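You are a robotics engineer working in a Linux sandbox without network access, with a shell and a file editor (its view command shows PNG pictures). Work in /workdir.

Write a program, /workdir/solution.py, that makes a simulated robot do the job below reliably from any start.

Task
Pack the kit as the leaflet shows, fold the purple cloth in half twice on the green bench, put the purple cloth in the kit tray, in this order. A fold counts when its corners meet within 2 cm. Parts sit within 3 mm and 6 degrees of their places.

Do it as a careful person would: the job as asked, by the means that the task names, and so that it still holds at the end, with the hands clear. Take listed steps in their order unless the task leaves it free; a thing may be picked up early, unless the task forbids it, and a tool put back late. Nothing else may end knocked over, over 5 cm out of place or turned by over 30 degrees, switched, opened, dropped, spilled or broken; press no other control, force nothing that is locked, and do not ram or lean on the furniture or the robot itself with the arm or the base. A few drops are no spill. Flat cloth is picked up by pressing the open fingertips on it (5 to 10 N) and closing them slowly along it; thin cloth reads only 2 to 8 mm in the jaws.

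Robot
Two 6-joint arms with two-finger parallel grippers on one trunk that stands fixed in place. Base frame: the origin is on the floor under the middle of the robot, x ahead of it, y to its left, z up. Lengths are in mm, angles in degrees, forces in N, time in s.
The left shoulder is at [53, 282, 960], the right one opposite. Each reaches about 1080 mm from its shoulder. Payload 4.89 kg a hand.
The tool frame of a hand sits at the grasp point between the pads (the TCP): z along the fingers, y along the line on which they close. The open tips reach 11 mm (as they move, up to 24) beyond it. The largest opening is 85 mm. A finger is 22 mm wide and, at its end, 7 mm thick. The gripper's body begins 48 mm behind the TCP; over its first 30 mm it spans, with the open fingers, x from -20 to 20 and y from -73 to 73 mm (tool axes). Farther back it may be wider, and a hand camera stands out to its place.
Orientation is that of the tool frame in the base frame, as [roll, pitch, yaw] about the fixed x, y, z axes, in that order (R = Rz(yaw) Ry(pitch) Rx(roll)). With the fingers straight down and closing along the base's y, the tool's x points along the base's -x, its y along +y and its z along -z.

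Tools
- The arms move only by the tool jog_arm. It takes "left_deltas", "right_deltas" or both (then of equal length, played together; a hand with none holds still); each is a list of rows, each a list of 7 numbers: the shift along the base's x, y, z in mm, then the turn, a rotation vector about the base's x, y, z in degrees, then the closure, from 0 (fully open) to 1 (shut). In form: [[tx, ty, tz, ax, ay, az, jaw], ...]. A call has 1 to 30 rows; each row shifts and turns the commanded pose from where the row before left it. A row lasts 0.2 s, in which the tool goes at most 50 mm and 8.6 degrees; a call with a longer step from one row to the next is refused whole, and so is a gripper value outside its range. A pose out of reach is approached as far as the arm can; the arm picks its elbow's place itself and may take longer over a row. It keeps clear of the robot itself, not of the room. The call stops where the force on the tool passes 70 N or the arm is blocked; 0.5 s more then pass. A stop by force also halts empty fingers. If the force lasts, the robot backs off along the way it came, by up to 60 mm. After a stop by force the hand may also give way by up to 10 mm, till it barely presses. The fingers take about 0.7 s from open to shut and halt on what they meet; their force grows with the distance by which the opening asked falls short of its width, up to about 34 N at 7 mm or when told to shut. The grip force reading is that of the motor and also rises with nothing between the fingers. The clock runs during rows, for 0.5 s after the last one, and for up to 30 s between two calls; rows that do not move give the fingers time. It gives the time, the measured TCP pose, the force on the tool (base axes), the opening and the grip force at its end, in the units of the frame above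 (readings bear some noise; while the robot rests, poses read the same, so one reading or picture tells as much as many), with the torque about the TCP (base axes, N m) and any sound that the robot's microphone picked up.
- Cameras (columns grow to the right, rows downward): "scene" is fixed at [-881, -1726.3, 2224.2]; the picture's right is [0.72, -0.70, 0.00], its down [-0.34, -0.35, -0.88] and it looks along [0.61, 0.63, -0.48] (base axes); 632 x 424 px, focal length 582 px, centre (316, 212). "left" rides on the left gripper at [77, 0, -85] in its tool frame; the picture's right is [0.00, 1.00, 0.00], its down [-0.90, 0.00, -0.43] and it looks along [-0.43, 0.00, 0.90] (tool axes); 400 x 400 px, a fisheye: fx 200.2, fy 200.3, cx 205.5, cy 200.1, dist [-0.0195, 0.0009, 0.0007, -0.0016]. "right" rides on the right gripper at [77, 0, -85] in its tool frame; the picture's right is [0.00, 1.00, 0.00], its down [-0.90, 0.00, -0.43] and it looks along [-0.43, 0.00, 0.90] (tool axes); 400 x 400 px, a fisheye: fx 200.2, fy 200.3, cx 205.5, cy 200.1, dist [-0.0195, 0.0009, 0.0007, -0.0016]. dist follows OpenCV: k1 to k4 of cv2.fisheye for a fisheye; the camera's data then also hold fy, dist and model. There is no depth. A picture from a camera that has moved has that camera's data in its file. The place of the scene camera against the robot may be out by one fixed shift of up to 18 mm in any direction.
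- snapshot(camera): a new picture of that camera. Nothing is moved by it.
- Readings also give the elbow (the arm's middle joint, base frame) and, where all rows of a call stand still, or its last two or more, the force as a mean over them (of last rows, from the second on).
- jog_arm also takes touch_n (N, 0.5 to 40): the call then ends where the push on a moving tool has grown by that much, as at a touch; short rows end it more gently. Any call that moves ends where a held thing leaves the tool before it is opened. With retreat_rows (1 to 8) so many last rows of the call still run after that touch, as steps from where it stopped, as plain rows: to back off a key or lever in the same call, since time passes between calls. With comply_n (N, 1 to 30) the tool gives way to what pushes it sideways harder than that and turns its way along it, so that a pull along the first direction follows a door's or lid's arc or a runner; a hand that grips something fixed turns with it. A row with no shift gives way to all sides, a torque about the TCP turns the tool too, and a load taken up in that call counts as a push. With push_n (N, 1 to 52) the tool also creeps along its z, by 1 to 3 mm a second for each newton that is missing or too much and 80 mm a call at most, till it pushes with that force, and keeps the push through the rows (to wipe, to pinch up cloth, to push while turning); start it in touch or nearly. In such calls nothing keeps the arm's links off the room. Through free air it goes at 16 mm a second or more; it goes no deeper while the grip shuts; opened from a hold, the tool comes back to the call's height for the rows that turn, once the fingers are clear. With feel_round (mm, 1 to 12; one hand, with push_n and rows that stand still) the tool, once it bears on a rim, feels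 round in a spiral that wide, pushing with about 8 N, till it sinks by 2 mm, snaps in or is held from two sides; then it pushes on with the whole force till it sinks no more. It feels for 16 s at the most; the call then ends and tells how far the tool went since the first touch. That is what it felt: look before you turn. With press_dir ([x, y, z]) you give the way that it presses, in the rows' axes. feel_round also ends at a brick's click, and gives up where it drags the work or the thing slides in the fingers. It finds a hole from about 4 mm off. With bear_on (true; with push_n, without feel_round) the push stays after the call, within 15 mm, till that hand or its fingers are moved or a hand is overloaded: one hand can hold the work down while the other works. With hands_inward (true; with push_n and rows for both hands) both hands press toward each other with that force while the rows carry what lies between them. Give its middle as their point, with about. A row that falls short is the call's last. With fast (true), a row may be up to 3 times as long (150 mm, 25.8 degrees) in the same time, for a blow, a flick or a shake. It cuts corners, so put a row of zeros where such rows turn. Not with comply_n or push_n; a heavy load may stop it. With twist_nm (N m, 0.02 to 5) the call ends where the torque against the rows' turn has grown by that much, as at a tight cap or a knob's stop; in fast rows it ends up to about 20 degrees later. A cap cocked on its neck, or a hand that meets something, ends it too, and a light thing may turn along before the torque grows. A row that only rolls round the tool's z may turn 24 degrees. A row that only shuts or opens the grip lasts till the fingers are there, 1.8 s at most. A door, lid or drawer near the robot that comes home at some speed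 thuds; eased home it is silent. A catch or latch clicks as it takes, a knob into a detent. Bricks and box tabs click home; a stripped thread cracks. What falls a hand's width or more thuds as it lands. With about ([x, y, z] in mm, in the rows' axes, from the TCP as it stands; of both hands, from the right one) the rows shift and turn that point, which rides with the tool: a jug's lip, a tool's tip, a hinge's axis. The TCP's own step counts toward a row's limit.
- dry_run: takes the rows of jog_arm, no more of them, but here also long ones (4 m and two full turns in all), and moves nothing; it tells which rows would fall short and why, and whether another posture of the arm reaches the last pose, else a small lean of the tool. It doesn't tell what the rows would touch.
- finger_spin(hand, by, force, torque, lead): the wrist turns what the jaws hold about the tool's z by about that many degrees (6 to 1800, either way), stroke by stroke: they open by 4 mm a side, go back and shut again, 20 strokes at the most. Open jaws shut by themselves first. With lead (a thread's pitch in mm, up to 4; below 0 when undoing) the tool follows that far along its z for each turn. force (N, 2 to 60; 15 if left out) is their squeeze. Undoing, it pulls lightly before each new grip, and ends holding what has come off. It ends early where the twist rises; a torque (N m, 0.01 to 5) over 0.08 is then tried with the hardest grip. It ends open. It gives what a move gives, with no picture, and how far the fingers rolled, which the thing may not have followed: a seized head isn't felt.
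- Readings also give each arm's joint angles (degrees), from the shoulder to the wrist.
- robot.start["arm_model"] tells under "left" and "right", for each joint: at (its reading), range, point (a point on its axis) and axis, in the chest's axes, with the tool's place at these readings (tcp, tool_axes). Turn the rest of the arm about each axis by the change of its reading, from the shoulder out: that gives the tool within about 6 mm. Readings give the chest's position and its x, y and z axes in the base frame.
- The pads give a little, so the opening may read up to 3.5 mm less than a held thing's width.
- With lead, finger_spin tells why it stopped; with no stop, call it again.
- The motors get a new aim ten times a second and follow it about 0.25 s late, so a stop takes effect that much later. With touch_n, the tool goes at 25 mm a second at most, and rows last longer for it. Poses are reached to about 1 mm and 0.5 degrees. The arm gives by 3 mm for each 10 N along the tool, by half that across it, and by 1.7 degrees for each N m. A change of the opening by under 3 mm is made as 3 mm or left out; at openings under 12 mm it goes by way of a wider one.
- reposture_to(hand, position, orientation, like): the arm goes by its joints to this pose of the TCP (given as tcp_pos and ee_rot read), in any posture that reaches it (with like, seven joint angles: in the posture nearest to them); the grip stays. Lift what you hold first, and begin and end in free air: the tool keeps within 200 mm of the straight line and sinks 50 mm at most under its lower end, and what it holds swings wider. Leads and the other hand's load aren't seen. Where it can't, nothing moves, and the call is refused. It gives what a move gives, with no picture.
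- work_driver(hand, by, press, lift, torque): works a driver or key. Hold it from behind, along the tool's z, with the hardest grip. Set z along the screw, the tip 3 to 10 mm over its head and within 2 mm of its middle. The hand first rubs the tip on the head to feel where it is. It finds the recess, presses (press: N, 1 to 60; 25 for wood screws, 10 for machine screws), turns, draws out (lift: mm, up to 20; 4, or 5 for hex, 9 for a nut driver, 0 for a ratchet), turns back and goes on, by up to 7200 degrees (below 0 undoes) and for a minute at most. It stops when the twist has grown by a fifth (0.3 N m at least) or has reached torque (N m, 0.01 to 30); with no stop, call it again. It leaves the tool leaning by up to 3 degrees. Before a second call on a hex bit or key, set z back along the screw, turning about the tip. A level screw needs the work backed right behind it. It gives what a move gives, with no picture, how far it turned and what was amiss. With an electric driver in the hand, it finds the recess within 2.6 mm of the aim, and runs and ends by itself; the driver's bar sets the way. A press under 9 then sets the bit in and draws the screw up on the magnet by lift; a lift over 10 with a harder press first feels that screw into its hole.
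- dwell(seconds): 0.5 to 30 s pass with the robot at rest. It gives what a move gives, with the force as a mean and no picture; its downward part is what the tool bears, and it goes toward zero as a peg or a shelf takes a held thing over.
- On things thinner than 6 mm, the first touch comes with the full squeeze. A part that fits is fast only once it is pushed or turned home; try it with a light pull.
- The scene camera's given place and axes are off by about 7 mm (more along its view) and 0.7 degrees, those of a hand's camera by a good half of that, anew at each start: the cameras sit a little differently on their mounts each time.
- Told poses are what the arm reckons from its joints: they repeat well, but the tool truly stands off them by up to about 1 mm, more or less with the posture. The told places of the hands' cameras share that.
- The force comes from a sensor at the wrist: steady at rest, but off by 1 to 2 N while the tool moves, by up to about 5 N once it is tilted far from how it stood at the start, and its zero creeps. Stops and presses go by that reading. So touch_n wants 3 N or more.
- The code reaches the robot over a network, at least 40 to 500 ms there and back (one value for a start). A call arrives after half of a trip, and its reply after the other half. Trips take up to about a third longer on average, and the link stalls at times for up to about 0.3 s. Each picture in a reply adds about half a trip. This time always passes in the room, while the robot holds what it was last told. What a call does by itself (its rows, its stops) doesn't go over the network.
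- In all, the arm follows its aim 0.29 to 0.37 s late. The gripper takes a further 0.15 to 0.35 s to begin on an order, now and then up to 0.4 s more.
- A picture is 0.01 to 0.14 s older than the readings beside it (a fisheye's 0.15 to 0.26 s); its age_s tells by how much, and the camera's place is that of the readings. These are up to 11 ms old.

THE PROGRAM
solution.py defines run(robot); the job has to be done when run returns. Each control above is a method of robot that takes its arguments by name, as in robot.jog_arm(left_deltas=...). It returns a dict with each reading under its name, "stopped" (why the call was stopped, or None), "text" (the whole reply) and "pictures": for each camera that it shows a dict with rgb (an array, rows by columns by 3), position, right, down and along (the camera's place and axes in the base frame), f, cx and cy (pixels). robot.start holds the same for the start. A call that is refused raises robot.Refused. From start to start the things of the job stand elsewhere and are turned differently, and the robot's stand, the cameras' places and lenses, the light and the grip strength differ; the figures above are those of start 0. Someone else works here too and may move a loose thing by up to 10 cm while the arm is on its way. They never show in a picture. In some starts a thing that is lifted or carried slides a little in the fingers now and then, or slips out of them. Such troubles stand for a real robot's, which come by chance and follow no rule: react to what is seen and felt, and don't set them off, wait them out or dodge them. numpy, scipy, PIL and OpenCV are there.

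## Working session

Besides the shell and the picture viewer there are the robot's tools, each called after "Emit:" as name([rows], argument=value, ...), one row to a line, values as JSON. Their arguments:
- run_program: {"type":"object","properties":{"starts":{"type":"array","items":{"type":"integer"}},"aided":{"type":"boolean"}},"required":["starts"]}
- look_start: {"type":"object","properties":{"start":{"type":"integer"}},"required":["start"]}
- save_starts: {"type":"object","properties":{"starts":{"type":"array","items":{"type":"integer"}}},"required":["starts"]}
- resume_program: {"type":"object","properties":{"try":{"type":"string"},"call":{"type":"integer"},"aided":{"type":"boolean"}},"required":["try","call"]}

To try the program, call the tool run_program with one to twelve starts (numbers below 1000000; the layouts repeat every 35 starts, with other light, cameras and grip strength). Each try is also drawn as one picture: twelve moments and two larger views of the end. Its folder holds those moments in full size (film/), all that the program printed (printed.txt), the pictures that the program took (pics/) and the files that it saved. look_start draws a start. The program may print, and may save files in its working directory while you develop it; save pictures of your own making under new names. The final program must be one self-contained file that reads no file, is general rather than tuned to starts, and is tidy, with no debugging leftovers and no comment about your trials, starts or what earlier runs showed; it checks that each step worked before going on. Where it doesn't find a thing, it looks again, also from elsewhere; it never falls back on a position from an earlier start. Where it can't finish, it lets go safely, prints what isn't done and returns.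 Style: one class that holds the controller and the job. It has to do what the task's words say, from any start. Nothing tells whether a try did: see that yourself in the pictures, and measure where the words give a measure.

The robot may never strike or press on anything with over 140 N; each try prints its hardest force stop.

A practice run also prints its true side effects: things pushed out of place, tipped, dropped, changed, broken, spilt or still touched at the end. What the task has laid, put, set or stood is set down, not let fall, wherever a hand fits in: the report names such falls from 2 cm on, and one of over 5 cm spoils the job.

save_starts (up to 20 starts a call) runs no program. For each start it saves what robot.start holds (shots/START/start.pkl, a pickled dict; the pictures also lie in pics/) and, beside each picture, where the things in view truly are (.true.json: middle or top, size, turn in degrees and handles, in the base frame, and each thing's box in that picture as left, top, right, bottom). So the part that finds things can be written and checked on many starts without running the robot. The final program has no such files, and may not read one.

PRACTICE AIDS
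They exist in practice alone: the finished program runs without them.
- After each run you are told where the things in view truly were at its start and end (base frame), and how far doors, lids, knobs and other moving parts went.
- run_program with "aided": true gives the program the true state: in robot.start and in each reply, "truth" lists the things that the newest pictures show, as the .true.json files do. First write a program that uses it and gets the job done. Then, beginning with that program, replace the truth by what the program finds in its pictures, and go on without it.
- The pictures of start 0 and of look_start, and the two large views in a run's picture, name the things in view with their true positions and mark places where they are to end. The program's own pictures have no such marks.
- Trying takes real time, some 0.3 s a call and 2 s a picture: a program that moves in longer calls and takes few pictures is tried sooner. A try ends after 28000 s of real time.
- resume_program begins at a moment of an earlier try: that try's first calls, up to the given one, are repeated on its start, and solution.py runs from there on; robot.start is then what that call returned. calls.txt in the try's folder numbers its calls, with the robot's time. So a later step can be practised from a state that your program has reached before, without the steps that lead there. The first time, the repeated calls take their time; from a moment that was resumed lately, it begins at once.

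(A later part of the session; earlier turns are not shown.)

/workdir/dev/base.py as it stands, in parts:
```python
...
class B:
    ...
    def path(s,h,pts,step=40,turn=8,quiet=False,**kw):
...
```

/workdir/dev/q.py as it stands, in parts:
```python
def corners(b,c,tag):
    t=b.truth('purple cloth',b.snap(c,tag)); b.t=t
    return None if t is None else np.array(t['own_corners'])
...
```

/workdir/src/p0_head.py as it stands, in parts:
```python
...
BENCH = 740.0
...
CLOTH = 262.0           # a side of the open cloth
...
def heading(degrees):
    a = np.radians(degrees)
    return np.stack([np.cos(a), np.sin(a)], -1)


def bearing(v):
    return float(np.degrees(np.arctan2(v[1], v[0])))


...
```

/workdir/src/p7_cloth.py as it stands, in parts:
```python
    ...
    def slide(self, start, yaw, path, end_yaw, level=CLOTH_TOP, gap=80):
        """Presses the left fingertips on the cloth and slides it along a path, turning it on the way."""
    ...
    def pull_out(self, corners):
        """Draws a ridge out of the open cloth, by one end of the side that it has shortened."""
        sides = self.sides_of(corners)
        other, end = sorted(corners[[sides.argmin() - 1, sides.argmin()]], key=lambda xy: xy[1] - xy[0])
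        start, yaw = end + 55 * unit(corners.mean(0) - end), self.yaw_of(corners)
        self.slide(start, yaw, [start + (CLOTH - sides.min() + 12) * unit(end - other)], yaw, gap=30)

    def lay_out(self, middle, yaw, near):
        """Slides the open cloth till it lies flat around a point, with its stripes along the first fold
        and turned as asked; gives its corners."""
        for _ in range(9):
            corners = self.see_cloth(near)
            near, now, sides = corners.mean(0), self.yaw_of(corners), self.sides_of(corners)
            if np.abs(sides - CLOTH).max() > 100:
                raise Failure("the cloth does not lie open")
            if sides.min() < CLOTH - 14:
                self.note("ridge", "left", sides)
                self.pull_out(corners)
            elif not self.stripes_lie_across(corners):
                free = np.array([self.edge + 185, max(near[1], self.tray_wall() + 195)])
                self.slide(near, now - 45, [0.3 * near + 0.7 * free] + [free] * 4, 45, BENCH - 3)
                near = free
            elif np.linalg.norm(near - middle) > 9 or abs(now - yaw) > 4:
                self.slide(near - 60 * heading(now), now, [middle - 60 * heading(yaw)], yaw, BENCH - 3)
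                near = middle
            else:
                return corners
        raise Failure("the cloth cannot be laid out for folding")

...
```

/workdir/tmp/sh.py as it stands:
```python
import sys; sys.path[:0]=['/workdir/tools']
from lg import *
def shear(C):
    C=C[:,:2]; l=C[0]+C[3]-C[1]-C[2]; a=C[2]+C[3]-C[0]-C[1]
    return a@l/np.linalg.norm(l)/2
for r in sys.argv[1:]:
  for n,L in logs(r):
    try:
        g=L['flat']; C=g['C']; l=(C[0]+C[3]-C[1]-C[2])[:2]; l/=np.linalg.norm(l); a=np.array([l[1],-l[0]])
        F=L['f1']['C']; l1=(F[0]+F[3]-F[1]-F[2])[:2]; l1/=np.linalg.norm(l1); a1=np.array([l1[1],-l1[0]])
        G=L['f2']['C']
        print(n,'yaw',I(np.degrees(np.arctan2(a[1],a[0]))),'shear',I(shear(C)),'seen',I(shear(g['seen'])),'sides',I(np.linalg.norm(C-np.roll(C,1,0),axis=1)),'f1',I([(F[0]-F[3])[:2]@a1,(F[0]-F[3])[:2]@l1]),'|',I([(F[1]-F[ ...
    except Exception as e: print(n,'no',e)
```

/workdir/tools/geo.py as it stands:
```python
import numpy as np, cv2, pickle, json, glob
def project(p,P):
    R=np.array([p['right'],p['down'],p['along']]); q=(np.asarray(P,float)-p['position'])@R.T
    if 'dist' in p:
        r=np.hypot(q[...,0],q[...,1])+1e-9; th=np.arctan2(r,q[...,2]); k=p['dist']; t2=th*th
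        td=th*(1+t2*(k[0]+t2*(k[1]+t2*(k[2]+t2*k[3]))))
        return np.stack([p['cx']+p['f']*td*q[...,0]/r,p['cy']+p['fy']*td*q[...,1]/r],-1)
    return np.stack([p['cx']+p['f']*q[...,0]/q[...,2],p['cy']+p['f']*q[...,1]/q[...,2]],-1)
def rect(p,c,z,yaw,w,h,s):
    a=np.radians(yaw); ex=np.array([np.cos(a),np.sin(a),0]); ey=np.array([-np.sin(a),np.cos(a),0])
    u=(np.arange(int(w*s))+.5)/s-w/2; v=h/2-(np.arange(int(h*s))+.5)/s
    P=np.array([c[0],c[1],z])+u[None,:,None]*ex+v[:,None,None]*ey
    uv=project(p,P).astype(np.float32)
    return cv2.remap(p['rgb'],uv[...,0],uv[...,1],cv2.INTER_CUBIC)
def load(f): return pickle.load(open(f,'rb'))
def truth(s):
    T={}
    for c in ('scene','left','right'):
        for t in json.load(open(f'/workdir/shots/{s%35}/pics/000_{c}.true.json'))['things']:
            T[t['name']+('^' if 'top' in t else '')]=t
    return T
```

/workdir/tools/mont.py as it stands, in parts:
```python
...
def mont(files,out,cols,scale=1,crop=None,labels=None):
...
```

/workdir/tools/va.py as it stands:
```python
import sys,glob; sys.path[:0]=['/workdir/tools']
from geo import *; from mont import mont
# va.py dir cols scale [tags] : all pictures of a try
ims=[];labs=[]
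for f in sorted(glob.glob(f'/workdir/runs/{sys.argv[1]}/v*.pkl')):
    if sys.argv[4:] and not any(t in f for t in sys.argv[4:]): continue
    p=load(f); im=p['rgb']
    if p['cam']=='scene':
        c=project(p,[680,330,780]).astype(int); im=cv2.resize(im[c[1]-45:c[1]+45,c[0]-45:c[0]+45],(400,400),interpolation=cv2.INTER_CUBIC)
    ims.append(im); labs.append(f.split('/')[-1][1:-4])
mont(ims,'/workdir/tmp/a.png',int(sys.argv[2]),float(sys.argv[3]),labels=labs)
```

Emit:
run_program(starts=[71,72,47,50,16,3,21,31,6,26,5,10], aided=true)

```text
start 71: the program ran to its end; ended at 325 s after 143 calls; force stops 0; side effects: none; picture: runs/060_start71/film.png
truly, at the start (base frame, mm): kit tray middle [843.0, 102.0, 769.0], turned -89.0 degrees; short black spool middle [767.0, -217.0, 766.0], turned 97.0 degrees; short red spool middle [715.0, -76.0, 766.0], turned 35.0 degrees; short teal spool middle [851.0, -225.0, 766.0], turned 170.0 degrees; short purple spool middle [852.0, -59.0, 766.0], turned -93.0 degrees; short white spool middle [896.0, -139.0, 766.0], turned 13.0 degrees; yellow bead tube middle [943.0, -86.0, 768.0], turned 76.0 degrees; pink bead tube middle [680.0, -253.0, 768.0], turned -59.0 degrees; blue bead tube middle [693.0, -130.0, 768.0], turned -16.0 degrees; orange bead tube middle [941.0, -188.0, 768.0], turned -2.0 degrees; green bead tube middle [706.0, -196.0, 768.0], turned -98.0 degrees; purple cloth middle [845.0, 407.0, 741.0], its own corners [[691.0, 527.0, 741.0], [721.0, 269.0, 742.0], [984.0, 294.0, 741.0], [955.0, 551.0, 741.0]], 100% lying open; green bench top [925.0, 310.0, 740.0], turned -90.0 degrees; kit tray top [784.0, 101.0, 745.0], turned -89.0 degrees
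truly, at the end (base frame, mm): kit tray middle [843.0, 102.0, 769.0], turned -89.0 degrees; short black spool middle [767.0, -217.0, 766.0], turned 97.0 degrees; short red spool middle [715.0, -76.0, 766.0], turned 35.0 degrees; short teal spool middle [851.0, -225.0, 766.0], turned 170.0 degrees; short purple spool middle [852.0, -59.0, 766.0], turned -93.0 degrees; short white spool middle [896.0, -139.0, 766.0], turned 13.0 degrees; yellow bead tube middle [943.0, -86.0, 768.0], turned 76.0 degrees; pink bead tube middle [680.0, -253.0, 768.0], turned -59.0 degrees; blue bead tube middle [693.0, -130.0, 768.0], turned -16.0 degrees; orange bead tube middle [941.0, -188.0, 768.0], turned -2.0 degrees; green bead tube middle [706.0, -196.0, 768.0], turned -98.0 degrees; purple cloth middle [785.0, 112.0, 749.0], its own corners [[713.0, 161.0, 746.0], [720.0, 154.0, 747.0], [724.0, 168.0, 746.0], [723.0, 162.0, 747.0]], 27% lying open; green bench top [925.0, 310.0, 740.0], turned -90.0 degrees; kit tray top [784.0, 101.0, 745.0], turned -89.0 degrees; class kit leaflet middle [1103.0, -50.0, 873.0], turned -90.0 degrees
f2 17 f3 15

start 72: the program ran to its end; ended at 260 s after 146 calls; force stops 0; side effects: none; picture: runs/060_start72/film.png
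truly, at the start (base frame, mm): kit tray middle [779.0, 111.0, 769.0], turned -90.0 degrees; short black spool middle [657.0, -135.0, 766.0], turned 152.0 degrees; short red spool middle [830.0, -135.0, 766.0], turned 54.0 degrees; short teal spool middle [713.0, -239.0, 766.0], turned 142.0 degrees; short purple spool middle [772.0, -304.0, 766.0], turned 49.0 degrees; short white spool middle [888.0, -219.0, 766.0], turned -55.0 degrees; yellow bead tube middle [823.0, -55.0, 768.0], turned -22.0 degrees; pink bead tube middle [740.0, -141.0, 768.0], turned -60.0 degrees; blue bead tube middle [841.0, -277.0, 768.0], turned 10.0 degrees; orange bead tube middle [790.0, -188.0, 768.0], turned 4.0 degrees; green bead tube middle [869.0, -40.0, 768.0], turned 72.0 degrees; purple cloth middle [847.0, 415.0, 741.0], its own corners [[726.0, 568.0, 741.0], [695.0, 310.0, 741.0], [956.0, 272.0, 741.0], [988.0, 529.0, 741.0]], 100% lying open; green bench top [875.0, 310.0, 740.0], turned -90.0 degrees; kit tray top [720.0, 111.0, 745.0], turned -90.0 degrees
truly, at the end (base frame, mm): kit tray middle [779.0, 111.0, 769.0], turned -90.0 degrees; short black spool middle [657.0, -135.0, 766.0], turned 152.0 degrees; short red spool middle [830.0, -135.0, 766.0], turned 54.0 degrees; short teal spool middle [713.0, -239.0, 766.0], turned 142.0 degrees; short purple spool middle [772.0, -304.0, 766.0], turned 49.0 degrees; short white spool middle [888.0, -219.0, 766.0], turned -55.0 degrees; yellow bead tube middle [823.0, -55.0, 768.0], turned -22.0 degrees; pink bead tube middle [740.0, -141.0, 768.0], turned -60.0 degrees; blue bead tube middle [841.0, -277.0, 768.0], turned 10.0 degrees; orange bead tube middle [790.0, -188.0, 768.0], turned 4.0 degrees; green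 bead tube middle [869.0, -40.0, 768.0], turned 72.0 degrees; purple cloth middle [723.0, 115.0, 749.0], its own corners [[654.0, 167.0, 746.0], [659.0, 160.0, 747.0], [660.0, 171.0, 748.0], [659.0, 164.0, 748.0]], 27% lying open; green bench top [875.0, 310.0, 740.0], turned -90.0 degrees; kit tray top [720.0, 111.0, 745.0], turned -90.0 degrees; class kit leaflet middle [1049.0, -62.0, 873.0], turned -89.0 degrees
f2 10 f3 11

start 47: the program ran to its end; ended at 178 s after 106 calls; force stops 0; side effects: none; picture: runs/060_start47/film.png
truly, at the start (base frame, mm): kit tray middle [835.0, 112.0, 769.0], turned -92.0 degrees; short black spool middle [750.0, -233.0, 766.0], turned 18.0 degrees; short red spool middle [928.0, -169.0, 766.0], turned -122.0 degrees; short teal spool middle [708.0, -45.0, 766.0], turned 86.0 degrees; short purple spool middle [872.0, -255.0, 766.0], turned -27.0 degrees; short white spool middle [798.0, -87.0, 766.0], turned -110.0 degrees; yellow bead tube middle [697.0, -111.0, 768.0], turned -39.0 degrees; pink bead tube middle [820.0, -145.0, 768.0], turned -135.0 degrees; blue bead tube middle [691.0, -239.0, 768.0], turned 149.0 degrees; orange bead tube middle [956.0, -106.0, 768.0], turned -80.0 degrees; green bead tube middle [748.0, -137.0, 768.0], turned 0.0 degrees; purple cloth middle [848.0, 364.0, 741.0], its own corners [[701.0, 492.0, 741.0], [717.0, 233.0, 741.0], [981.0, 244.0, 741.0], [965.0, 502.0, 741.0]], 100% lying open; green bench top [925.0, 310.0, 740.0], turned -90.0 degrees; kit tray top [776.0, 114.0, 745.0], turned -92.0 degrees
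truly, at the end (base frame, mm): kit tray middle [835.0, 112.0, 769.0], turned -92.0 degrees; short black spool middle [750.0, -233.0, 766.0], turned 18.0 degrees; short red spool middle [928.0, -169.0, 766.0], turned -122.0 degrees; short teal spool middle [708.0, -45.0, 766.0], turned 86.0 degrees; short purple spool middle [872.0, -255.0, 766.0], turned -27.0 degrees; short white spool middle [798.0, -87.0, 766.0], turned -110.0 degrees; yellow bead tube middle [697.0, -111.0, 768.0], turned -39.0 degrees; pink bead tube middle [820.0, -145.0, 768.0], turned -135.0 degrees; blue bead tube middle [691.0, -239.0, 768.0], turned 149.0 degrees; orange bead tube middle [956.0, -106.0, 768.0], turned -80.0 degrees; green bead tube middle [748.0, -137.0, 768.0], turned 0.0 degrees; purple cloth middle [704.0, 430.0, 727.0], its own corners [[642.0, 359.0, 607.0], [744.0, 254.0, 741.0], [859.0, 492.0, 741.0], [639.0, 594.0, 720.0]], 78% lying open; green bench top [925.0, 310.0, 740.0], turned -90.0 degrees; kit tray top [776.0, 114.0, 745.0], turned -92.0 degrees
 #58 ridge [251, 262, 244, 263]  #79 ridge [251, 263, 246, 263]  #88 ridge [251, 257, 235, 263]  #97 ridge [253, 254, 186, 263]     corners = self.lay_out(middle, turned, near)
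  File "solution.py", line 1436, in lay_out
    c = KitPacker.lay_out(s, *a); s.rec('flat', seen=c); return c
  File "solution.py", line 1050, in lay_out
    raise Failure("the cloth does not lie open")
<run_path>.Failure: the cloth does not lie open

start 50: the program ran to its end; ended at 313 s after 162 calls; force stops 0; side effects: none; picture: runs/060_start50/film.png
truly, at the start (base frame, mm): kit tray middle [786.0, 93.0, 769.0], turned -96.0 degrees; short black spool middle [821.0, -85.0, 766.0], turned -88.0 degrees; short red spool middle [838.0, -143.0, 766.0], turned -128.0 degrees; short teal spool middle [864.0, -218.0, 766.0], turned -126.0 degrees; short purple spool middle [752.0, -92.0, 766.0], turned 22.0 degrees; short white spool middle [763.0, -200.0, 766.0], turned -75.0 degrees; yellow bead tube middle [888.0, -75.0, 768.0], turned -151.0 degrees; pink bead tube middle [704.0, -178.0, 768.0], turned 28.0 degrees; blue bead tube middle [669.0, -292.0, 768.0], turned 60.0 degrees; orange bead tube middle [683.0, -82.0, 768.0], turned 161.0 degrees; green bead tube middle [795.0, -254.0, 768.0], turned 145.0 degrees; purple cloth middle [808.0, 392.0, 741.0], its own corners [[674.0, 534.0, 741.0], [666.0, 274.0, 741.0], [929.0, 259.0, 741.0], [938.0, 517.0, 741.0]], 100% lying open; green bench top [875.0, 310.0, 740.0], turned -90.0 degrees; kit tray top [727.0, 99.0, 745.0], turned -96.0 degrees
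truly, at the end (base frame, mm): kit tray middle [786.0, 93.0, 769.0], turned -96.0 degrees; short black spool middle [821.0, -85.0, 766.0], turned -88.0 degrees; short red spool middle [838.0, -143.0, 766.0], turned -128.0 degrees; short teal spool middle [864.0, -218.0, 766.0], turned -126.0 degrees; short purple spool middle [752.0, -92.0, 766.0], turned 22.0 degrees; short white spool middle [763.0, -200.0, 766.0], turned -75.0 degrees; yellow bead tube middle [888.0, -75.0, 768.0], turned -151.0 degrees; pink bead tube middle [704.0, -178.0, 768.0], turned 28.0 degrees; blue bead tube middle [669.0, -292.0, 768.0], turned 60.0 degrees; orange bead tube middle [683.0, -82.0, 768.0], turned 161.0 degrees; green bead tube middle [795.0, -254.0, 768.0], turned 145.0 degrees; purple cloth middle [730.0, 102.0, 749.0], its own corners [[668.0, 162.0, 746.0], [673.0, 153.0, 747.0], [675.0, 164.0, 748.0], [673.0, 156.0, 749.0]], 27% lying open; green bench top [875.0, 310.0, 740.0], turned -90.0 degrees; kit tray top [727.0, 99.0, 745.0], turned -96.0 degrees; class kit leaflet middle [1053.0, -50.0, 873.0], turned -90.0 degrees
f2 9 f3 11

start 16: the program ran to its end; ended at 262 s after 145 calls; force stops 0; side effects: none; picture: runs/060_start16/film.png
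truly, at the start (base frame, mm): kit tray middle [771.0, 57.0, 769.0], turned -93.0 degrees; short black spool middle [679.0, -389.0, 766.0], turned -165.0 degrees; short red spool middle [847.0, -363.0, 766.0], turned -14.0 degrees; short teal spool middle [888.0, -219.0, 766.0], turned 130.0 degrees; short purple spool middle [709.0, -250.0, 766.0], turned -6.0 degrees; short white spool middle [763.0, -189.0, 766.0], turned 174.0 degrees; yellow bead tube middle [875.0, -96.0, 768.0], turned 176.0 degrees; pink bead tube middle [765.0, -124.0, 768.0], turned -41.0 degrees; blue bead tube middle [656.0, -328.0, 768.0], turned 0.0 degrees; orange bead tube middle [819.0, -274.0, 768.0], turned 81.0 degrees; green bead tube middle [653.0, -129.0, 768.0], turned 29.0 degrees; purple cloth middle [777.0, 360.0, 741.0], its own corners [[657.0, 514.0, 741.0], [624.0, 256.0, 741.0], [884.0, 216.0, 741.0], [917.0, 471.0, 741.0]], 100% lying open; green bench top [875.0, 260.0, 740.0], turned -90.0 degrees; kit tray top [712.0, 60.0, 745.0], turned -93.0 degrees; class kit leaflet middle [1053.0, -100.0, 873.0], turned -90.0 degrees
truly, at the end (base frame, mm): kit tray middle [771.0, 57.0, 769.0], turned -93.0 degrees; short black spool middle [679.0, -389.0, 766.0], turned -165.0 degrees; short red spool middle [847.0, -363.0, 766.0], turned -14.0 degrees; short teal spool middle [888.0, -219.0, 766.0], turned 130.0 degrees; short purple spool middle [709.0, -250.0, 766.0], turned -6.0 degrees; short white spool middle [763.0, -189.0, 766.0], turned 174.0 degrees; yellow bead tube middle [875.0, -96.0, 768.0], turned 176.0 degrees; pink bead tube middle [765.0, -124.0, 768.0], turned -41.0 degrees; blue bead tube middle [656.0, -328.0, 768.0], turned 0.0 degrees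; orange bead tube middle [819.0, -274.0, 768.0], turned 81.0 degrees; green bead tube middle [653.0, -129.0, 768.0], turned 29.0 degrees; purple cloth middle [713.0, 68.0, 750.0], its own corners [[653.0, 131.0, 746.0], [657.0, 123.0, 747.0], [654.0, 128.0, 749.0], [650.0, 117.0, 748.0]], 26% lying open; green bench top [875.0, 260.0, 740.0], turned -90.0 degrees; kit tray top [712.0, 60.0, 745.0], turned -93.0 degrees; class kit leaflet middle [1053.0, -100.0, 873.0], turned -90.0 degrees
f2 10 f3 14

start 3: the program ran to its end; ended at 290 s after 146 calls; force stops 0; side effects: none; picture: runs/060_start3/film.png
truly, at the start (base frame, mm): kit tray middle [780.0, 107.0, 769.0], turned -92.0 degrees; short black spool middle [815.0, -190.0, 766.0], turned 113.0 degrees; short red spool middle [784.0, -66.0, 766.0], turned 127.0 degrees; short teal spool middle [698.0, -227.0, 766.0], turned -17.0 degrees; short purple spool middle [847.0, -83.0, 766.0], turned 129.0 degrees; short white spool middle [766.0, -130.0, 766.0], turned -72.0 degrees; yellow bead tube middle [904.0, -166.0, 768.0], turned 63.0 degrees; pink bead tube middle [843.0, -263.0, 768.0], turned -50.0 degrees; blue bead tube middle [669.0, -52.0, 768.0], turned 122.0 degrees; orange bead tube middle [636.0, -245.0, 768.0], turned -24.0 degrees; green bead tube middle [847.0, -136.0, 768.0], turned 96.0 degrees; purple cloth middle [833.0, 392.0, 741.0], its own corners [[661.0, 483.0, 741.0], [736.0, 234.0, 741.0], [990.0, 305.0, 741.0], [916.0, 553.0, 741.0]], 100% lying open; green bench top [875.0, 310.0, 740.0], turned -90.0 degrees; kit tray top [721.0, 109.0, 745.0], turned -92.0 degrees
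truly, at the end (base frame, mm): kit tray middle [780.0, 107.0, 769.0], turned -92.0 degrees; short black spool middle [815.0, -190.0, 766.0], turned 113.0 degrees; short red spool middle [784.0, -66.0, 766.0], turned 127.0 degrees; short teal spool middle [698.0, -227.0, 766.0], turned -17.0 degrees; short purple spool middle [847.0, -83.0, 766.0], turned 129.0 degrees; short white spool middle [766.0, -130.0, 766.0], turned -72.0 degrees; yellow bead tube middle [904.0, -166.0, 768.0], turned 63.0 degrees; pink bead tube middle [843.0, -263.0, 768.0], turned -50.0 degrees; blue bead tube middle [669.0, -52.0, 768.0], turned 122.0 degrees; orange bead tube middle [636.0, -245.0, 768.0], turned -24.0 degrees; green bead tube middle [847.0, -136.0, 768.0], turned 96.0 degrees; purple cloth middle [726.0, 121.0, 749.0], its own corners [[655.0, 176.0, 746.0], [660.0, 169.0, 747.0], [669.0, 181.0, 748.0], [665.0, 175.0, 748.0]], 27% lying open; green bench top [875.0, 310.0, 740.0], turned -90.0 degrees; kit tray top [721.0, 109.0, 745.0], turned -92.0 degrees; class kit leaflet middle [1053.0, -50.0, 873.0], turned -90.0 degrees
f2 13 f3 15

start 21: the program ran to its end; ended at 290 s after 144 calls; force stops 0; side effects: none; picture: runs/060_start21/film.png
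truly, at the start (base frame, mm): kit tray middle [772.0, 56.0, 769.0], turned -94.0 degrees; short black spool middle [687.0, -272.0, 766.0], turned 71.0 degrees; short red spool middle [807.0, -346.0, 766.0], turned 11.0 degrees; short teal spool middle [834.0, -208.0, 766.0], turned 9.0 degrees; short purple spool middle [638.0, -180.0, 766.0], turned 80.0 degrees; short white spool middle [645.0, -344.0, 766.0], turned -116.0 degrees; yellow bead tube middle [753.0, -266.0, 768.0], turned -42.0 degrees; pink bead tube middle [795.0, -103.0, 768.0], turned -164.0 degrees; blue bead tube middle [888.0, -270.0, 768.0], turned 97.0 degrees; orange bead tube middle [848.0, -114.0, 768.0], turned 116.0 degrees; green bead tube middle [749.0, -113.0, 768.0], turned 20.0 degrees; purple cloth middle [789.0, 372.0, 741.0], its own corners [[635.0, 491.0, 741.0], [666.0, 233.0, 741.0], [929.0, 259.0, 741.0], [898.0, 516.0, 741.0]], 100% lying open; green bench top [875.0, 260.0, 740.0], turned -90.0 degrees; kit tray top [713.0, 61.0, 745.0], turned -94.0 degrees
truly, at the end (base frame, mm): kit tray middle [772.0, 56.0, 769.0], turned -94.0 degrees; short black spool middle [687.0, -272.0, 766.0], turned 71.0 degrees; short red spool middle [807.0, -346.0, 766.0], turned 11.0 degrees; short teal spool middle [834.0, -208.0, 766.0], turned 9.0 degrees; short purple spool middle [638.0, -180.0, 766.0], turned 80.0 degrees; short white spool middle [645.0, -344.0, 766.0], turned -116.0 degrees; yellow bead tube middle [753.0, -266.0, 768.0], turned -42.0 degrees; pink bead tube middle [795.0, -103.0, 768.0], turned -164.0 degrees; blue bead tube middle [888.0, -270.0, 768.0], turned 97.0 degrees; orange bead tube middle [848.0, -114.0, 768.0], turned 116.0 degrees; green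 bead tube middle [749.0, -113.0, 768.0], turned 20.0 degrees; purple cloth middle [715.0, 68.0, 750.0], its own corners [[653.0, 130.0, 746.0], [660.0, 121.0, 747.0], [659.0, 129.0, 749.0], [655.0, 119.0, 748.0]], 26% lying open; green bench top [875.0, 260.0, 740.0], turned -90.0 degrees; kit tray top [713.0, 61.0, 745.0], turned -94.0 degrees; class kit leaflet middle [1053.0, -100.0, 873.0], turned -90.0 degrees
f2 10 f3 11

start 31: the program ran to its end; ended at 273 s after 145 calls; force stops 0; side effects: none; picture: runs/060_start31/film.png
truly, at the start (base frame, mm): kit tray middle [815.0, 64.0, 769.0], turned 85.0 degrees; short black spool middle [781.0, -122.0, 766.0], turned 81.0 degrees; short red spool middle [871.0, -189.0, 766.0], turned -40.0 degrees; short teal spool middle [752.0, -213.0, 766.0], turned 163.0 degrees; short purple spool middle [761.0, -299.0, 766.0], turned -76.0 degrees; short white spool middle [894.0, -336.0, 766.0], turned 95.0 degrees; yellow bead tube middle [958.0, -102.0, 768.0], turned 110.0 degrees; pink bead tube middle [828.0, -313.0, 768.0], turned 161.0 degrees; blue bead tube middle [953.0, -168.0, 768.0], turned -77.0 degrees; orange bead tube middle [863.0, -132.0, 768.0], turned -77.0 degrees; green bead tube middle [726.0, -102.0, 768.0], turned -80.0 degrees; purple cloth middle [816.0, 399.0, 741.0], its own corners [[676.0, 536.0, 741.0], [677.0, 276.0, 741.0], [941.0, 271.0, 741.0], [941.0, 530.0, 741.0]], 100% lying open; green bench top [925.0, 260.0, 740.0], turned -90.0 degrees; kit tray top [874.0, 59.0, 745.0], turned 85.0 degrees
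truly, at the end (base frame, mm): kit tray middle [815.0, 64.0, 769.0], turned 85.0 degrees; short black spool middle [781.0, -122.0, 766.0], turned 81.0 degrees; short red spool middle [871.0, -189.0, 766.0], turned -40.0 degrees; short teal spool middle [752.0, -213.0, 766.0], turned 163.0 degrees; short purple spool middle [761.0, -299.0, 766.0], turned -76.0 degrees; short white spool middle [894.0, -336.0, 766.0], turned 95.0 degrees; yellow bead tube middle [958.0, -102.0, 768.0], turned 110.0 degrees; pink bead tube middle [828.0, -313.0, 768.0], turned 161.0 degrees; blue bead tube middle [953.0, -168.0, 768.0], turned -77.0 degrees; orange bead tube middle [863.0, -132.0, 768.0], turned -77.0 degrees; green bead tube middle [726.0, -102.0, 768.0], turned -80.0 degrees; purple cloth middle [874.0, 65.0, 751.0], its own corners [[814.0, 126.0, 746.0], [818.0, 119.0, 747.0], [819.0, 128.0, 748.0], [816.0, 115.0, 748.0]], 27% lying open; green bench top [925.0, 260.0, 740.0], turned -90.0 degrees; kit tray top [874.0, 59.0, 745.0], turned 85.0 degrees; class kit leaflet middle [1093.0, -144.0, 873.0], turned -88.0 degrees
f2 10 #143 REACH f3 13

start 6: the program ran to its end; ended at 285 s after 142 calls; force stops 0; side effects: none; picture: runs/060_start6/film.png
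truly, at the start (base frame, mm): kit tray middle [830.0, 59.0, 769.0], turned -89.0 degrees; short black spool middle [931.0, -146.0, 766.0], turned 156.0 degrees; short red spool middle [837.0, -202.0, 766.0], turned 90.0 degrees; short teal spool middle [833.0, -123.0, 766.0], turned -69.0 degrees; short purple spool middle [706.0, -272.0, 766.0], turned 120.0 degrees; short white spool middle [929.0, -294.0, 766.0], turned -123.0 degrees; yellow bead tube middle [694.0, -192.0, 768.0], turned 175.0 degrees; pink bead tube middle [945.0, -220.0, 768.0], turned -1.0 degrees; blue bead tube middle [753.0, -367.0, 768.0], turned 132.0 degrees; orange bead tube middle [704.0, -147.0, 768.0], turned 87.0 degrees; green bead tube middle [764.0, -269.0, 768.0], turned -136.0 degrees; purple cloth middle [851.0, 364.0, 741.0], its own corners [[701.0, 489.0, 741.0], [724.0, 231.0, 741.0], [986.0, 245.0, 741.0], [966.0, 504.0, 741.0]], 100% lying open; green bench top [925.0, 260.0, 740.0], turned -90.0 degrees; kit tray top [771.0, 58.0, 745.0], turned -89.0 degrees
truly, at the end (base frame, mm): kit tray middle [830.0, 59.0, 769.0], turned -89.0 degrees; short black spool middle [931.0, -146.0, 766.0], turned 156.0 degrees; short red spool middle [837.0, -202.0, 766.0], turned 90.0 degrees; short teal spool middle [833.0, -123.0, 766.0], turned -69.0 degrees; short purple spool middle [706.0, -272.0, 766.0], turned 120.0 degrees; short white spool middle [929.0, -294.0, 766.0], turned -123.0 degrees; yellow bead tube middle [694.0, -192.0, 768.0], turned 175.0 degrees; pink bead tube middle [945.0, -220.0, 768.0], turned -1.0 degrees; blue bead tube middle [753.0, -367.0, 768.0], turned 132.0 degrees; orange bead tube middle [704.0, -147.0, 768.0], turned 87.0 degrees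; green bead tube middle [764.0, -269.0, 768.0], turned -136.0 degrees; purple cloth middle [775.0, 66.0, 749.0], its own corners [[707.0, 115.0, 746.0], [711.0, 107.0, 747.0], [707.0, 117.0, 748.0], [705.0, 108.0, 748.0]], 27% lying open; green bench top [925.0, 260.0, 740.0], turned -90.0 degrees; kit tray top [771.0, 58.0, 745.0], turned -89.0 degrees; class kit leaflet middle [1103.0, -100.0, 873.0], turned -90.0 degrees
f2 11 f3 11

start 26: the program ran to its end; ended at 281 s after 142 calls; force stops 0; side effects: none; picture: runs/060_start26/film.png
truly, at the start (base frame, mm): kit tray middle [792.0, 72.0, 769.0], turned -91.0 degrees; short black spool middle [847.0, -342.0, 766.0], turned 3.0 degrees; short red spool middle [835.0, -100.0, 766.0], turned 125.0 degrees; short teal spool middle [784.0, -304.0, 766.0], turned -161.0 degrees; short purple spool middle [697.0, -116.0, 766.0], turned 178.0 degrees; short white spool middle [779.0, -223.0, 766.0], turned 129.0 degrees; yellow bead tube middle [626.0, -179.0, 768.0], turned 83.0 degrees; pink bead tube middle [645.0, -104.0, 768.0], turned -179.0 degrees; blue bead tube middle [857.0, -191.0, 768.0], turned -115.0 degrees; orange bead tube middle [642.0, -333.0, 768.0], turned 106.0 degrees; green bead tube middle [808.0, -152.0, 768.0], turned -95.0 degrees; purple cloth middle [856.0, 343.0, 741.0], its own corners [[727.0, 489.0, 741.0], [710.0, 229.0, 741.0], [972.0, 206.0, 741.0], [991.0, 465.0, 741.0]], 100% lying open; green bench top [875.0, 260.0, 740.0], turned -90.0 degrees; kit tray top [733.0, 74.0, 745.0], turned -91.0 degrees
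truly, at the end (base frame, mm): kit tray middle [792.0, 72.0, 769.0], turned -91.0 degrees; short black spool middle [847.0, -342.0, 766.0], turned 3.0 degrees; short red spool middle [835.0, -100.0, 766.0], turned 125.0 degrees; short teal spool middle [784.0, -304.0, 766.0], turned -161.0 degrees; short purple spool middle [697.0, -116.0, 766.0], turned 178.0 degrees; short white spool middle [779.0, -223.0, 766.0], turned 129.0 degrees; yellow bead tube middle [626.0, -179.0, 768.0], turned 83.0 degrees; pink bead tube middle [645.0, -104.0, 768.0], turned -179.0 degrees; blue bead tube middle [857.0, -191.0, 768.0], turned -115.0 degrees; orange bead tube middle [642.0, -333.0, 768.0], turned 106.0 degrees; green bead tube middle [808.0, -152.0, 768.0], turned -95.0 degrees; purple cloth middle [735.0, 82.0, 751.0], its own corners [[671.0, 142.0, 746.0], [682.0, 136.0, 748.0], [675.0, 140.0, 749.0], [672.0, 132.0, 748.0]], 26% lying open; green bench top [875.0, 260.0, 740.0], turned -90.0 degrees; kit tray top [733.0, 74.0, 745.0], turned -91.0 degrees; class kit leaflet middle [1053.0, -100.0, 873.0], turned -90.0 degrees
f2 11 f3 13

start 5: the program ran to its end; ended at 279 s after 147 calls; force stops 0; side effects: none; picture: runs/060_start5/film.png
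truly, at the start (base frame, mm): kit tray middle [769.0, 120.0, 769.0], turned -88.0 degrees; short black spool middle [808.0, -188.0, 766.0], turned 63.0 degrees; short red spool middle [881.0, -42.0, 766.0], turned 159.0 degrees; short teal spool middle [700.0, -291.0, 766.0], turned -154.0 degrees; short purple spool middle [782.0, -41.0, 766.0], turned 101.0 degrees; short white spool middle [712.0, -53.0, 766.0], turned 93.0 degrees; yellow bead tube middle [780.0, -110.0, 768.0], turned -165.0 degrees; pink bead tube middle [661.0, -132.0, 768.0], turned 7.0 degrees; blue bead tube middle [732.0, -184.0, 768.0], turned 63.0 degrees; orange bead tube middle [772.0, -270.0, 768.0], turned 158.0 degrees; green bead tube middle [659.0, -43.0, 768.0], turned -127.0 degrees; purple cloth middle [780.0, 447.0, 741.0], its own corners [[643.0, 586.0, 741.0], [641.0, 326.0, 741.0], [904.0, 317.0, 741.0], [907.0, 576.0, 741.0]], 100% lying open; green bench top [875.0, 310.0, 740.0], turned -90.0 degrees; kit tray top [711.0, 117.0, 745.0], turned -88.0 degrees
truly, at the end (base frame, mm): kit tray middle [769.0, 120.0, 769.0], turned -88.0 degrees; short black spool middle [808.0, -188.0, 766.0], turned 63.0 degrees; short red spool middle [881.0, -42.0, 766.0], turned 159.0 degrees; short teal spool middle [700.0, -291.0, 766.0], turned -154.0 degrees; short purple spool middle [782.0, -41.0, 766.0], turned 101.0 degrees; short white spool middle [712.0, -53.0, 766.0], turned 93.0 degrees; yellow bead tube middle [780.0, -110.0, 768.0], turned -165.0 degrees; pink bead tube middle [661.0, -132.0, 768.0], turned 7.0 degrees; blue bead tube middle [732.0, -184.0, 768.0], turned 63.0 degrees; orange bead tube middle [772.0, -270.0, 768.0], turned 158.0 degrees; green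 bead tube middle [659.0, -43.0, 768.0], turned -127.0 degrees; purple cloth middle [711.0, 122.0, 750.0], its own corners [[660.0, 195.0, 746.0], [663.0, 184.0, 749.0], [667.0, 192.0, 750.0], [644.0, 171.0, 749.0]], 27% lying open; green bench top [875.0, 310.0, 740.0], turned -90.0 degrees; kit tray top [711.0, 117.0, 745.0], turned -88.0 degrees; class kit leaflet middle [1044.0, -46.0, 873.0], turned -90.0 degrees
f2 23 f3 31

start 10: the program ran to its end; ended at 270 s after 142 calls; force stops 0; side effects: none; picture: runs/060_start10/film.png
truly, at the start (base frame, mm): kit tray middle [791.0, 38.0, 769.0], turned -93.0 degrees; short black spool middle [895.0, -338.0, 766.0], turned 108.0 degrees; short red spool middle [867.0, -175.0, 766.0], turned 143.0 degrees; short teal spool middle [695.0, -344.0, 766.0], turned 77.0 degrees; short purple spool middle [648.0, -268.0, 766.0], turned 132.0 degrees; short white spool middle [841.0, -240.0, 766.0], turned 33.0 degrees; yellow bead tube middle [751.0, -342.0, 768.0], turned 59.0 degrees; pink bead tube middle [799.0, -136.0, 768.0], turned 101.0 degrees; blue bead tube middle [728.0, -138.0, 768.0], turned -158.0 degrees; orange bead tube middle [622.0, -151.0, 768.0], turned 170.0 degrees; green bead tube middle [780.0, -206.0, 768.0], turned 111.0 degrees; purple cloth middle [824.0, 363.0, 741.0], its own corners [[697.0, 511.0, 741.0], [677.0, 252.0, 741.0], [939.0, 225.0, 741.0], [960.0, 484.0, 741.0]], 100% lying open; green bench top [875.0, 260.0, 740.0], turned -90.0 degrees; kit tray top [732.0, 41.0, 745.0], turned -93.0 degrees
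truly, at the end (base frame, mm): kit tray middle [791.0, 38.0, 769.0], turned -93.0 degrees; short black spool middle [895.0, -338.0, 766.0], turned 108.0 degrees; short red spool middle [867.0, -175.0, 766.0], turned 143.0 degrees; short teal spool middle [695.0, -344.0, 766.0], turned 77.0 degrees; short purple spool middle [648.0, -268.0, 766.0], turned 132.0 degrees; short white spool middle [841.0, -240.0, 766.0], turned 33.0 degrees; yellow bead tube middle [751.0, -342.0, 768.0], turned 59.0 degrees; pink bead tube middle [799.0, -136.0, 768.0], turned 101.0 degrees; blue bead tube middle [728.0, -138.0, 768.0], turned -158.0 degrees; orange bead tube middle [622.0, -151.0, 768.0], turned 170.0 degrees; green bead tube middle [780.0, -206.0, 768.0], turned 111.0 degrees; purple cloth middle [734.0, 50.0, 750.0], its own corners [[683.0, 111.0, 746.0], [690.0, 99.0, 747.0], [674.0, 100.0, 751.0], [668.0, 104.0, 750.0]], 28% lying open; green bench top [875.0, 260.0, 740.0], turned -90.0 degrees; kit tray top [732.0, 41.0, 745.0], turned -93.0 degrees; class kit leaflet middle [1053.0, -100.0, 873.0], turned -90.0 degrees
f2 18 f3 23
```

```bash
cd /workdir && python tools/lg.py fold 060 | cut -c1-260; python tools/lg.py carry 060; python tmp/sh.py 060 | cut -c1-80; python tools/va.py 060_start47 5 0.8 see_cloth
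```

```text
060_10 {} gaps 17 17 17 17 half -3 -1 f1 3 -5 | 4 -9 | flap err 1 | took -26 22 -22 | up -2 10 39 ferr 4 2 | laid 22 23 23 fmov 2 0 | open 20 28 18 | f2 22 42 -11 | top-bot 2 12 03 1 4 0 12 9 5 -1 = 18
060_16 {} gaps 17 17 17 17 half -2 -1 f1 1 -7 | 5 -9 | flap err -1 | took -22 21 -13 | up -5 13 29 ferr 3 3 | laid 11 20 21 fmov 0 0 | open 17 22 13 | f2 20 30 -12 | top-bot 3 -2 03 -3 1 1 12 9 4 -1 = 10
060_21 {} gaps 16 20 16 20 half -2 -2 f1 2 -6 | 5 -9 | flap err -1 | took -22 22 -13 | up -5 14 30 ferr 3 3 | laid 11 22 23 fmov 0 0 | open 17 22 15 | f2 19 31 -11 | top-bot 2 -0 03 -2 1 1 12 9 4 -1 = 10
060_26 {} gaps 20 20 20 20 half -4 -2 f1 2 -4 | 8 -6 | flap err -1 | took -24 23 -13 | up -7 15 30 ferr 4 5 | laid 11 22 24 fmov -1 2 | open 15 25 19 | f2 16 34 -11 | top-bot 0 4 03 3 0 0 12 8 7 -1 = 11
060_3 {} gaps 21 21 21 21 half -2 1 f1 1 -5 | 4 -5 | flap err 2 | took -20 17 -14 | up -4 10 28 ferr 2 3 | laid 13 18 19 fmov 0 0 | open 26 16 8 | f2 26 22 -12 | top-bot 7 -9 03 1 3 1 12 7 3 -1 = 13
060_31 {} gaps 15 15 15 15 half -1 -5 f1 2 -5 | 5 -8 | flap err 1 | took -21 19 -15 | up -4 11 29 ferr 4 2 | laid 13 19 20 fmov 0 0 | open 18 23 14 | f2 19 30 -12 | top-bot 4 -3 03 -4 2 1 12 9 2 -1 = 10
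060_47 {} half  no 'f1'
060_5 {} gaps 16 23 16 23 half -3 -2 f1 11 -10 | 3 -12 | flap err -0 | took -22 20 -17 | up -3 11 30 ferr 6 3 | laid 15 20 20 fmov 1 0 | open 13 26 17 | f2 15 36 -12 | top-bot 0 5 03 -13 19 -1 12 13 3 -1 = 23
060_50 {} gaps 17 17 17 17 half -1 -1 7 6 f1 1 -5 | 3 -6 | flap err 2 | took -20 18 -14 | up -3 10 28 ferr 2 2 | laid 14 19 19 fmov 0 0 | open 20 21 12 | f2 23 27 -10 | top-bot 4 -4 03 0 1 1 12 7 2 -1 = 9
060_6 {} gaps 17 17 17 17 half 0 -1 f1 1 -6 | 4 -8 | flap err 1 | took -21 20 -13 | up -4 12 29 ferr 4 1 | laid 12 20 20 fmov 0 -0 | open 22 22 14 | f2 22 32 -13 | top-bot 6 -0 03 0 1 1 12 9 2 -1 = 11
060_71 {} gaps 17 17 17 17 half -2 -3 f1 0 -5 | 4 -6 | flap err 1 | took -20 19 -13 | up -4 12 27 ferr 3 4 | laid 11 19 20 fmov 0 0 | open 22 12 2 | f2 25 17 -12 | top-bot 8 -14 03 2 2 1 12 8 5 -1 = 17
060_72 {} gaps 17 21 21 21 half -1 2 f1 1 -5 | 3 -7 | flap err -1 | took -21 20 -14 | up -4 13 28 ferr 3 2 | laid 13 20 21 fmov 0 0 | open 21 21 12 | f2 22 28 -12 | top-bot 6 -4 03 0 0 0 12 8 2 -1 = 10
060_10 {} f2 18 D[7 0 -10 3] T[5 -5 -2 3] z[2 0 1 2] | edg 22 at 10 -5 -3 est -12 0 | pin 23 at -7 22 4 gap 2.3 | dow 24 | f3 23 D[8 2 -11 1] T[7 -8 -5 6] z[4 0 1 5] | len 77 top 21 uv -93 -68 50 68
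060_16 {} f2 10 D[0 4 -5 1] T[0 0 3 -3] z[2 0 1 1] | edg 12 at 6 -2 -8 est -7 -0 | pin 11 at -12 22 5 gap 2.7 | dow 11 | f3 14 D[-3 5 -4 2] T[8 -4 -1 -3] z[2 0 1 3] | len 82 top 26 uv -84 -62 59 73
060_21 {} f2 10 D[0 4 -5 1] T[0 -1 3 -2] z[2 0 1 1] | edg 10 at 7 -1 -10 est -9 -1 | pin 10 at -13 24 6 gap 2.7 | dow 11 | f3 11 D[-3 6 -5 1] T[5 -1 0 -5] z[2 0 1 3] | len 81 top 26 uv -88 -65 56 74
060_26 {} f2 11 D[2 4 -7 0] T[1 -2 -2 3] z[2 0 1 2] | edg 10 at 7 -2 -6 est -8 -1 | pin 11 at -11 23 6 gap 2.8 | dow 11 | f3 13 D[-2 6 -6 2] T[6 -1 -4 -2] z[2 0 2 3] | len 82 top 25 uv -86 -64 55 72
060_3 {} f2 13 D[1 4 -3 -2] T[-5 5 7 -7] z[1 0 1 0] | edg 14 at 7 -2 -6 est -9 -4 | pin 15 at -11 28 6 gap 3.2 | dow 16 | f3 15 D[-2 6 -2 -1] T[-2 4 6 -9] z[2 0 1 2] | len 84 top 24 uv -89 -69 55 74
060_31 {} f2 10 D[-1 4 -4 1] T[0 0 5 -4] z[1 0 1 0] | edg 13 at 4 -4 -11 est -6 3 | pin 14 at -16 19 5 gap 3.0 | dow 14 | f3 13 D[-4 5 -3 3] T[5 -1 1 -6] z[2 0 1 2] | len 81 top 24 uv -63 -64 83 66
060_47 {}
060_5 {} f2 23 D[4 4 -7 -0] T[13 -5 2 -10] z[0 0 1 1] | edg 28 at 15 6 -2 est -17 -13 | pin 29 at -5 35 1 gap 2.3 | dow 22 | f3 31 D[-2 6 -4 -0] T[20 -7 -3 -11] z[3 0 3 4] | len 82 top 24 uv -80 -73 63 68
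060_50 {} f2 9 D[1 3 -4 -0] T[-3 2 5 -4] z[3 0 1 2] | edg 12 at 7 -3 -7 est -6 1 | pin 13 at -11 19 4 gap 2.7 | dow 13 | f3 11 D[-2 5 -5 2] T[1 1 4 -6] z[3 0 1 2] | len 81 top 24 uv -78 -64 66 72
060_6 {} f2 11 D[3 2 -6 2] T[-2 0 5 -3] z[1 0 1 0] | edg 14 at 6 -3 -12 est -8 2 | pin 14 at -14 20 5 gap 2.9 | dow 12 | f3 11 D[0 2 -6 3] T[5 -2 2 -4] z[2 0 1 2] | len 82 top 26 uv -92 -63 59 78
060_71 {} f2 17 D[0 6 -3 -3] T[-8 7 8 -8] z[1 0 1 0] | edg 20 at 7 -2 -6 est -7 -3 | pin 20 at -12 24 5 gap 2.7 | dow 22 | f3 15 D[-2 5 -4 1] T[-2 4 6 -8] z[1 0 1 0] | len 82 top 25 uv -92 -70 55 72
060_72 {} f2 10 D[1 3 -5 1] T[-3 2 5 -3] z[1 0 1 1] | edg 13 at 5 -3 -10 est -5 2 | pin 13 at -15 19 5 gap 3.1 | dow 13 | f3 11 D[-2 4 -4 2] T[1 1 4 -6] z[2 0 1 2] | len 82 top 25 uv -82 -65 62 66
060_10 yaw 1 shear 6 seen 4 sides 259 263 260 262 f1 3 -5 | 4 -9 f2 03 1 4 0 12 
060_16 yaw 0 shear 8 seen 7 sides 256 262 261 263 f1 1 -7 | 5 -9 f2 03 -3 1 1 12
060_21 yaw 0 shear 8 seen 5 sides 259 264 261 263 f1 2 -6 | 5 -9 f2 03 -2 1 1 12
060_26 yaw 0 shear 6 seen 5 sides 259 264 260 263 f1 2 -4 | 8 -6 f2 03 3 0 0 12 
060_3 yaw -0 shear 6 seen 5 sides 259 262 260 263 f1 1 -5 | 4 -5 f2 03 1 3 1 12 
060_31 yaw 0 shear 6 seen 4 sides 259 263 260 263 f1 2 -5 | 5 -8 f2 03 -4 2 1 12
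060_47 no 'f1'
060_5 yaw -0 shear 8 seen 6 sides 259 262 261 263 f1 11 -10 | 3 -12 f2 03 -13 19
060_50 yaw 0 shear 7 seen 6 sides 248 265 254 264 f1 1 -5 | 3 -6 f2 03 0 1 1 12 
060_6 yaw 0 shear 8 seen 5 sides 259 265 259 261 f1 1 -6 | 4 -8 f2 03 0 1 1 12 9
060_71 yaw -9 shear 5 seen 3 sides 258 262 260 263 f1 1 -5 | 5 -5 f2 03 2 2 1 12
060_72 yaw 0 shear 6 seen 5 sides 260 263 260 263 f1 1 -5 | 3 -7 f2 03 0 0 0 12 
```

View /workdir/tmp/a.png

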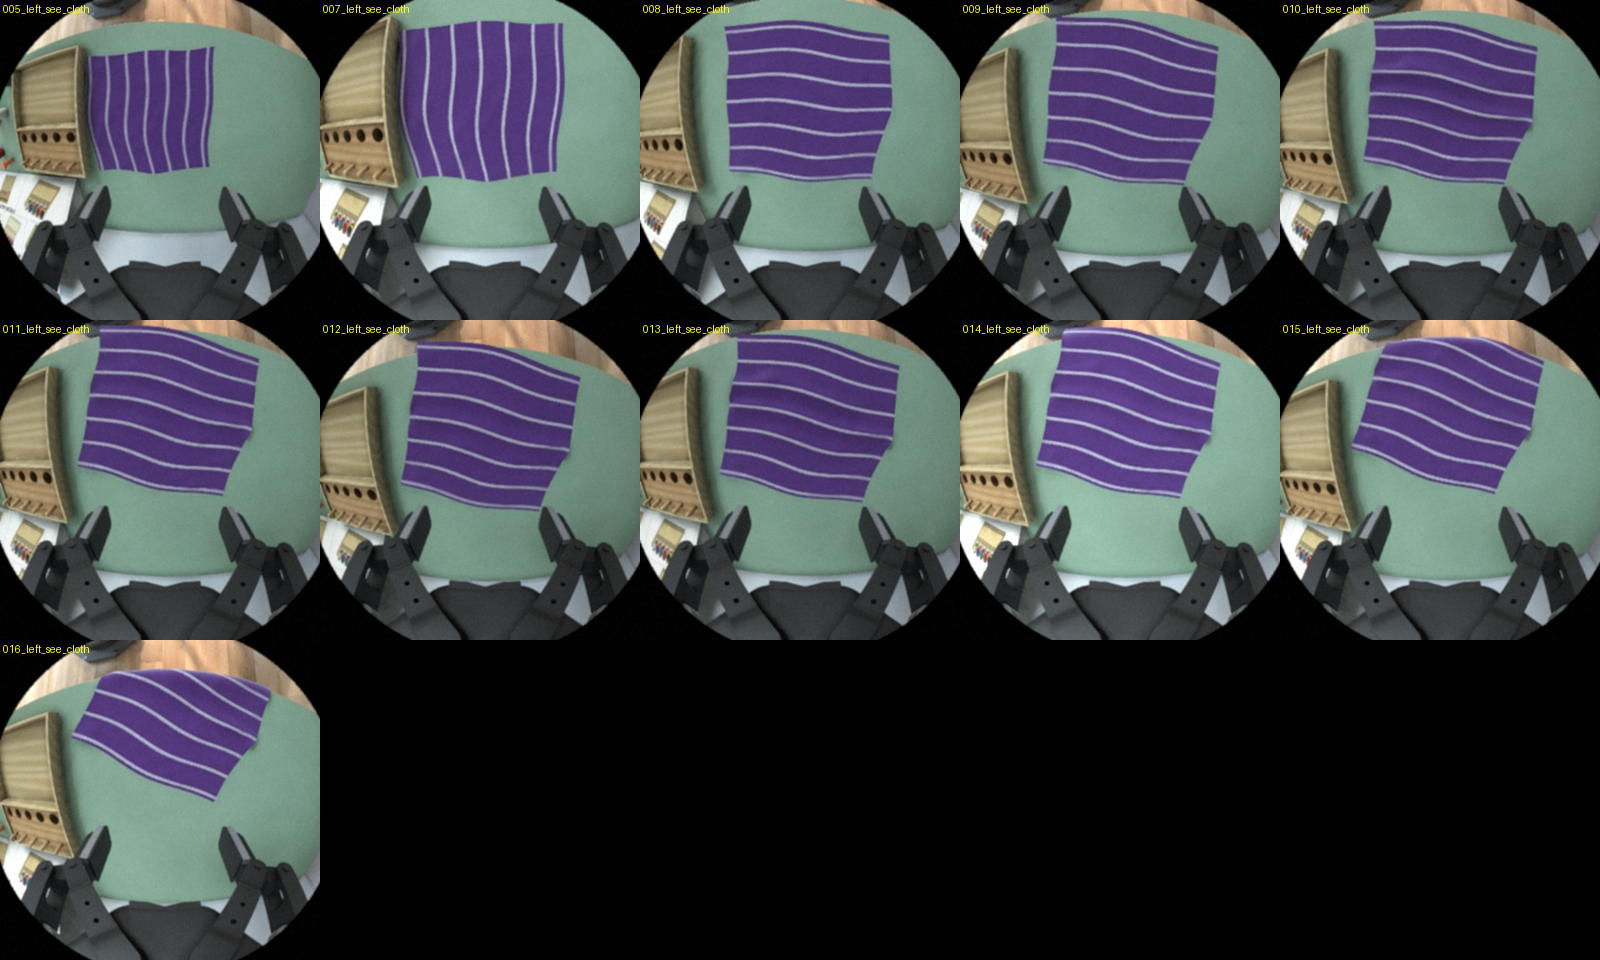

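```bash
cd /workdir && python - <<'E'
p='src/p7_cloth.py'; s=open(p).read()
s=s.replace("key=lambda xy: xy[1] - xy[0])","key=sum)")
s=s.replace('''"""Draws a ridge out of the open cloth, by one end of the side that it has shortened."""''','''"""Draws a ridge out of the open cloth, by the far or left end of the side that it has shortened."""''')
s=s.replace("            if sides.min() < CLOTH - 14:\n","            if sides.min() < CLOTH - 14 - 0.3 * max(0, self.edge - corners[:, 0].min()):       # overhang droops\n")
s=s.replace("""                self.slide(near - 60 * heading(now), now, [middle - 60 * heading(yaw)], yaw, BENCH - 3)
""","""                way = bearing(middle - near)        # draw it by its leading part, since pushing raises ridges
                self.slide(near + 55 * heading(way), now, [middle + 55 * heading(way + yaw - now)], yaw, BENCH - 3)
""")
open(p,'w').write(s)
E
cat tools/vb.py; python - <<'E'
import sys,glob; sys.path[:0]=['/workdir/tools']
from geo import *; from mont import mont
ims=[];labs=[]
for r in ('060_start5','060_start10','060_start71'):
    fs=sorted(glob.glob(f'/workdir/runs/{r}/v*.pkl'))
    i=[k for k,f in enumerate(fs) if 'halves' in f][-2]
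    for f in [fs[k] for k in (i,i+1,i+2,i+3,i+5,i+8,i+9)]:
        ims.append(load(f)['rgb']); labs.append(r[4:]+' '+f.split('/')[-1][1:-4])
mont(ims,'/workdir/tmp/a.png',7,0.68,labels=labs)
E
```

```text
import sys,glob; sys.path[:0]=['/workdir/tools']
from geo import *; from mont import mont
# vb.py size cols run_start,... [tags]: zoom on the cloth in every picture, corners marked
ims=[];labs=[]; h=int(sys.argv[1])//2
for s in sys.argv[3].split(','):
    for f in sorted(glob.glob(f'/workdir/runs/{s}/v*.pkl')):
        if sys.argv[4:] and not any(t in f.split('/')[-1] for t in sys.argv[4:]): continue
        p=load(f); t=[t for t in p['truth'] or [] if t['name']=='purple cloth']; labs.append(s[:3]+s[9:]+' '+f.split('/')[-1][5:-4])
        if not t: ims.append(cv2.resize(p['rgb'],(240,240))); continue
        C=np.array(t[0]['own_corners']); uv=project(p,C); c=project(p,np.array(t[0]['centre']))*.7+uv.mean(0)*.3
        k=np.clip(200*h/np.linalg.norm(np.array(t[0]['centre'])-p['position']),30,200); k=120/k
        M=np.array([[k,0,120-c[0]*k],[0,k,120-c[1]*k]]); im=cv2.warpAffine(p['rgb'],M,(240,240),flags=cv2.INTER_CUBIC)
        for q,col in zip(uv,((255,0,0),(0,255,0),(0,255,255),(255,255,0))): cv2.circle(im,tuple(int(v) for v in M@[*q,1]),2,col,-1)
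        ims.append(np.ascontiguousarray(im[::-1,::-1]) if p['cam']=='right' else im)
mont(ims,'/workdir/tmp/a.png',int(sys.argv[2]),1,labels=labs)
```

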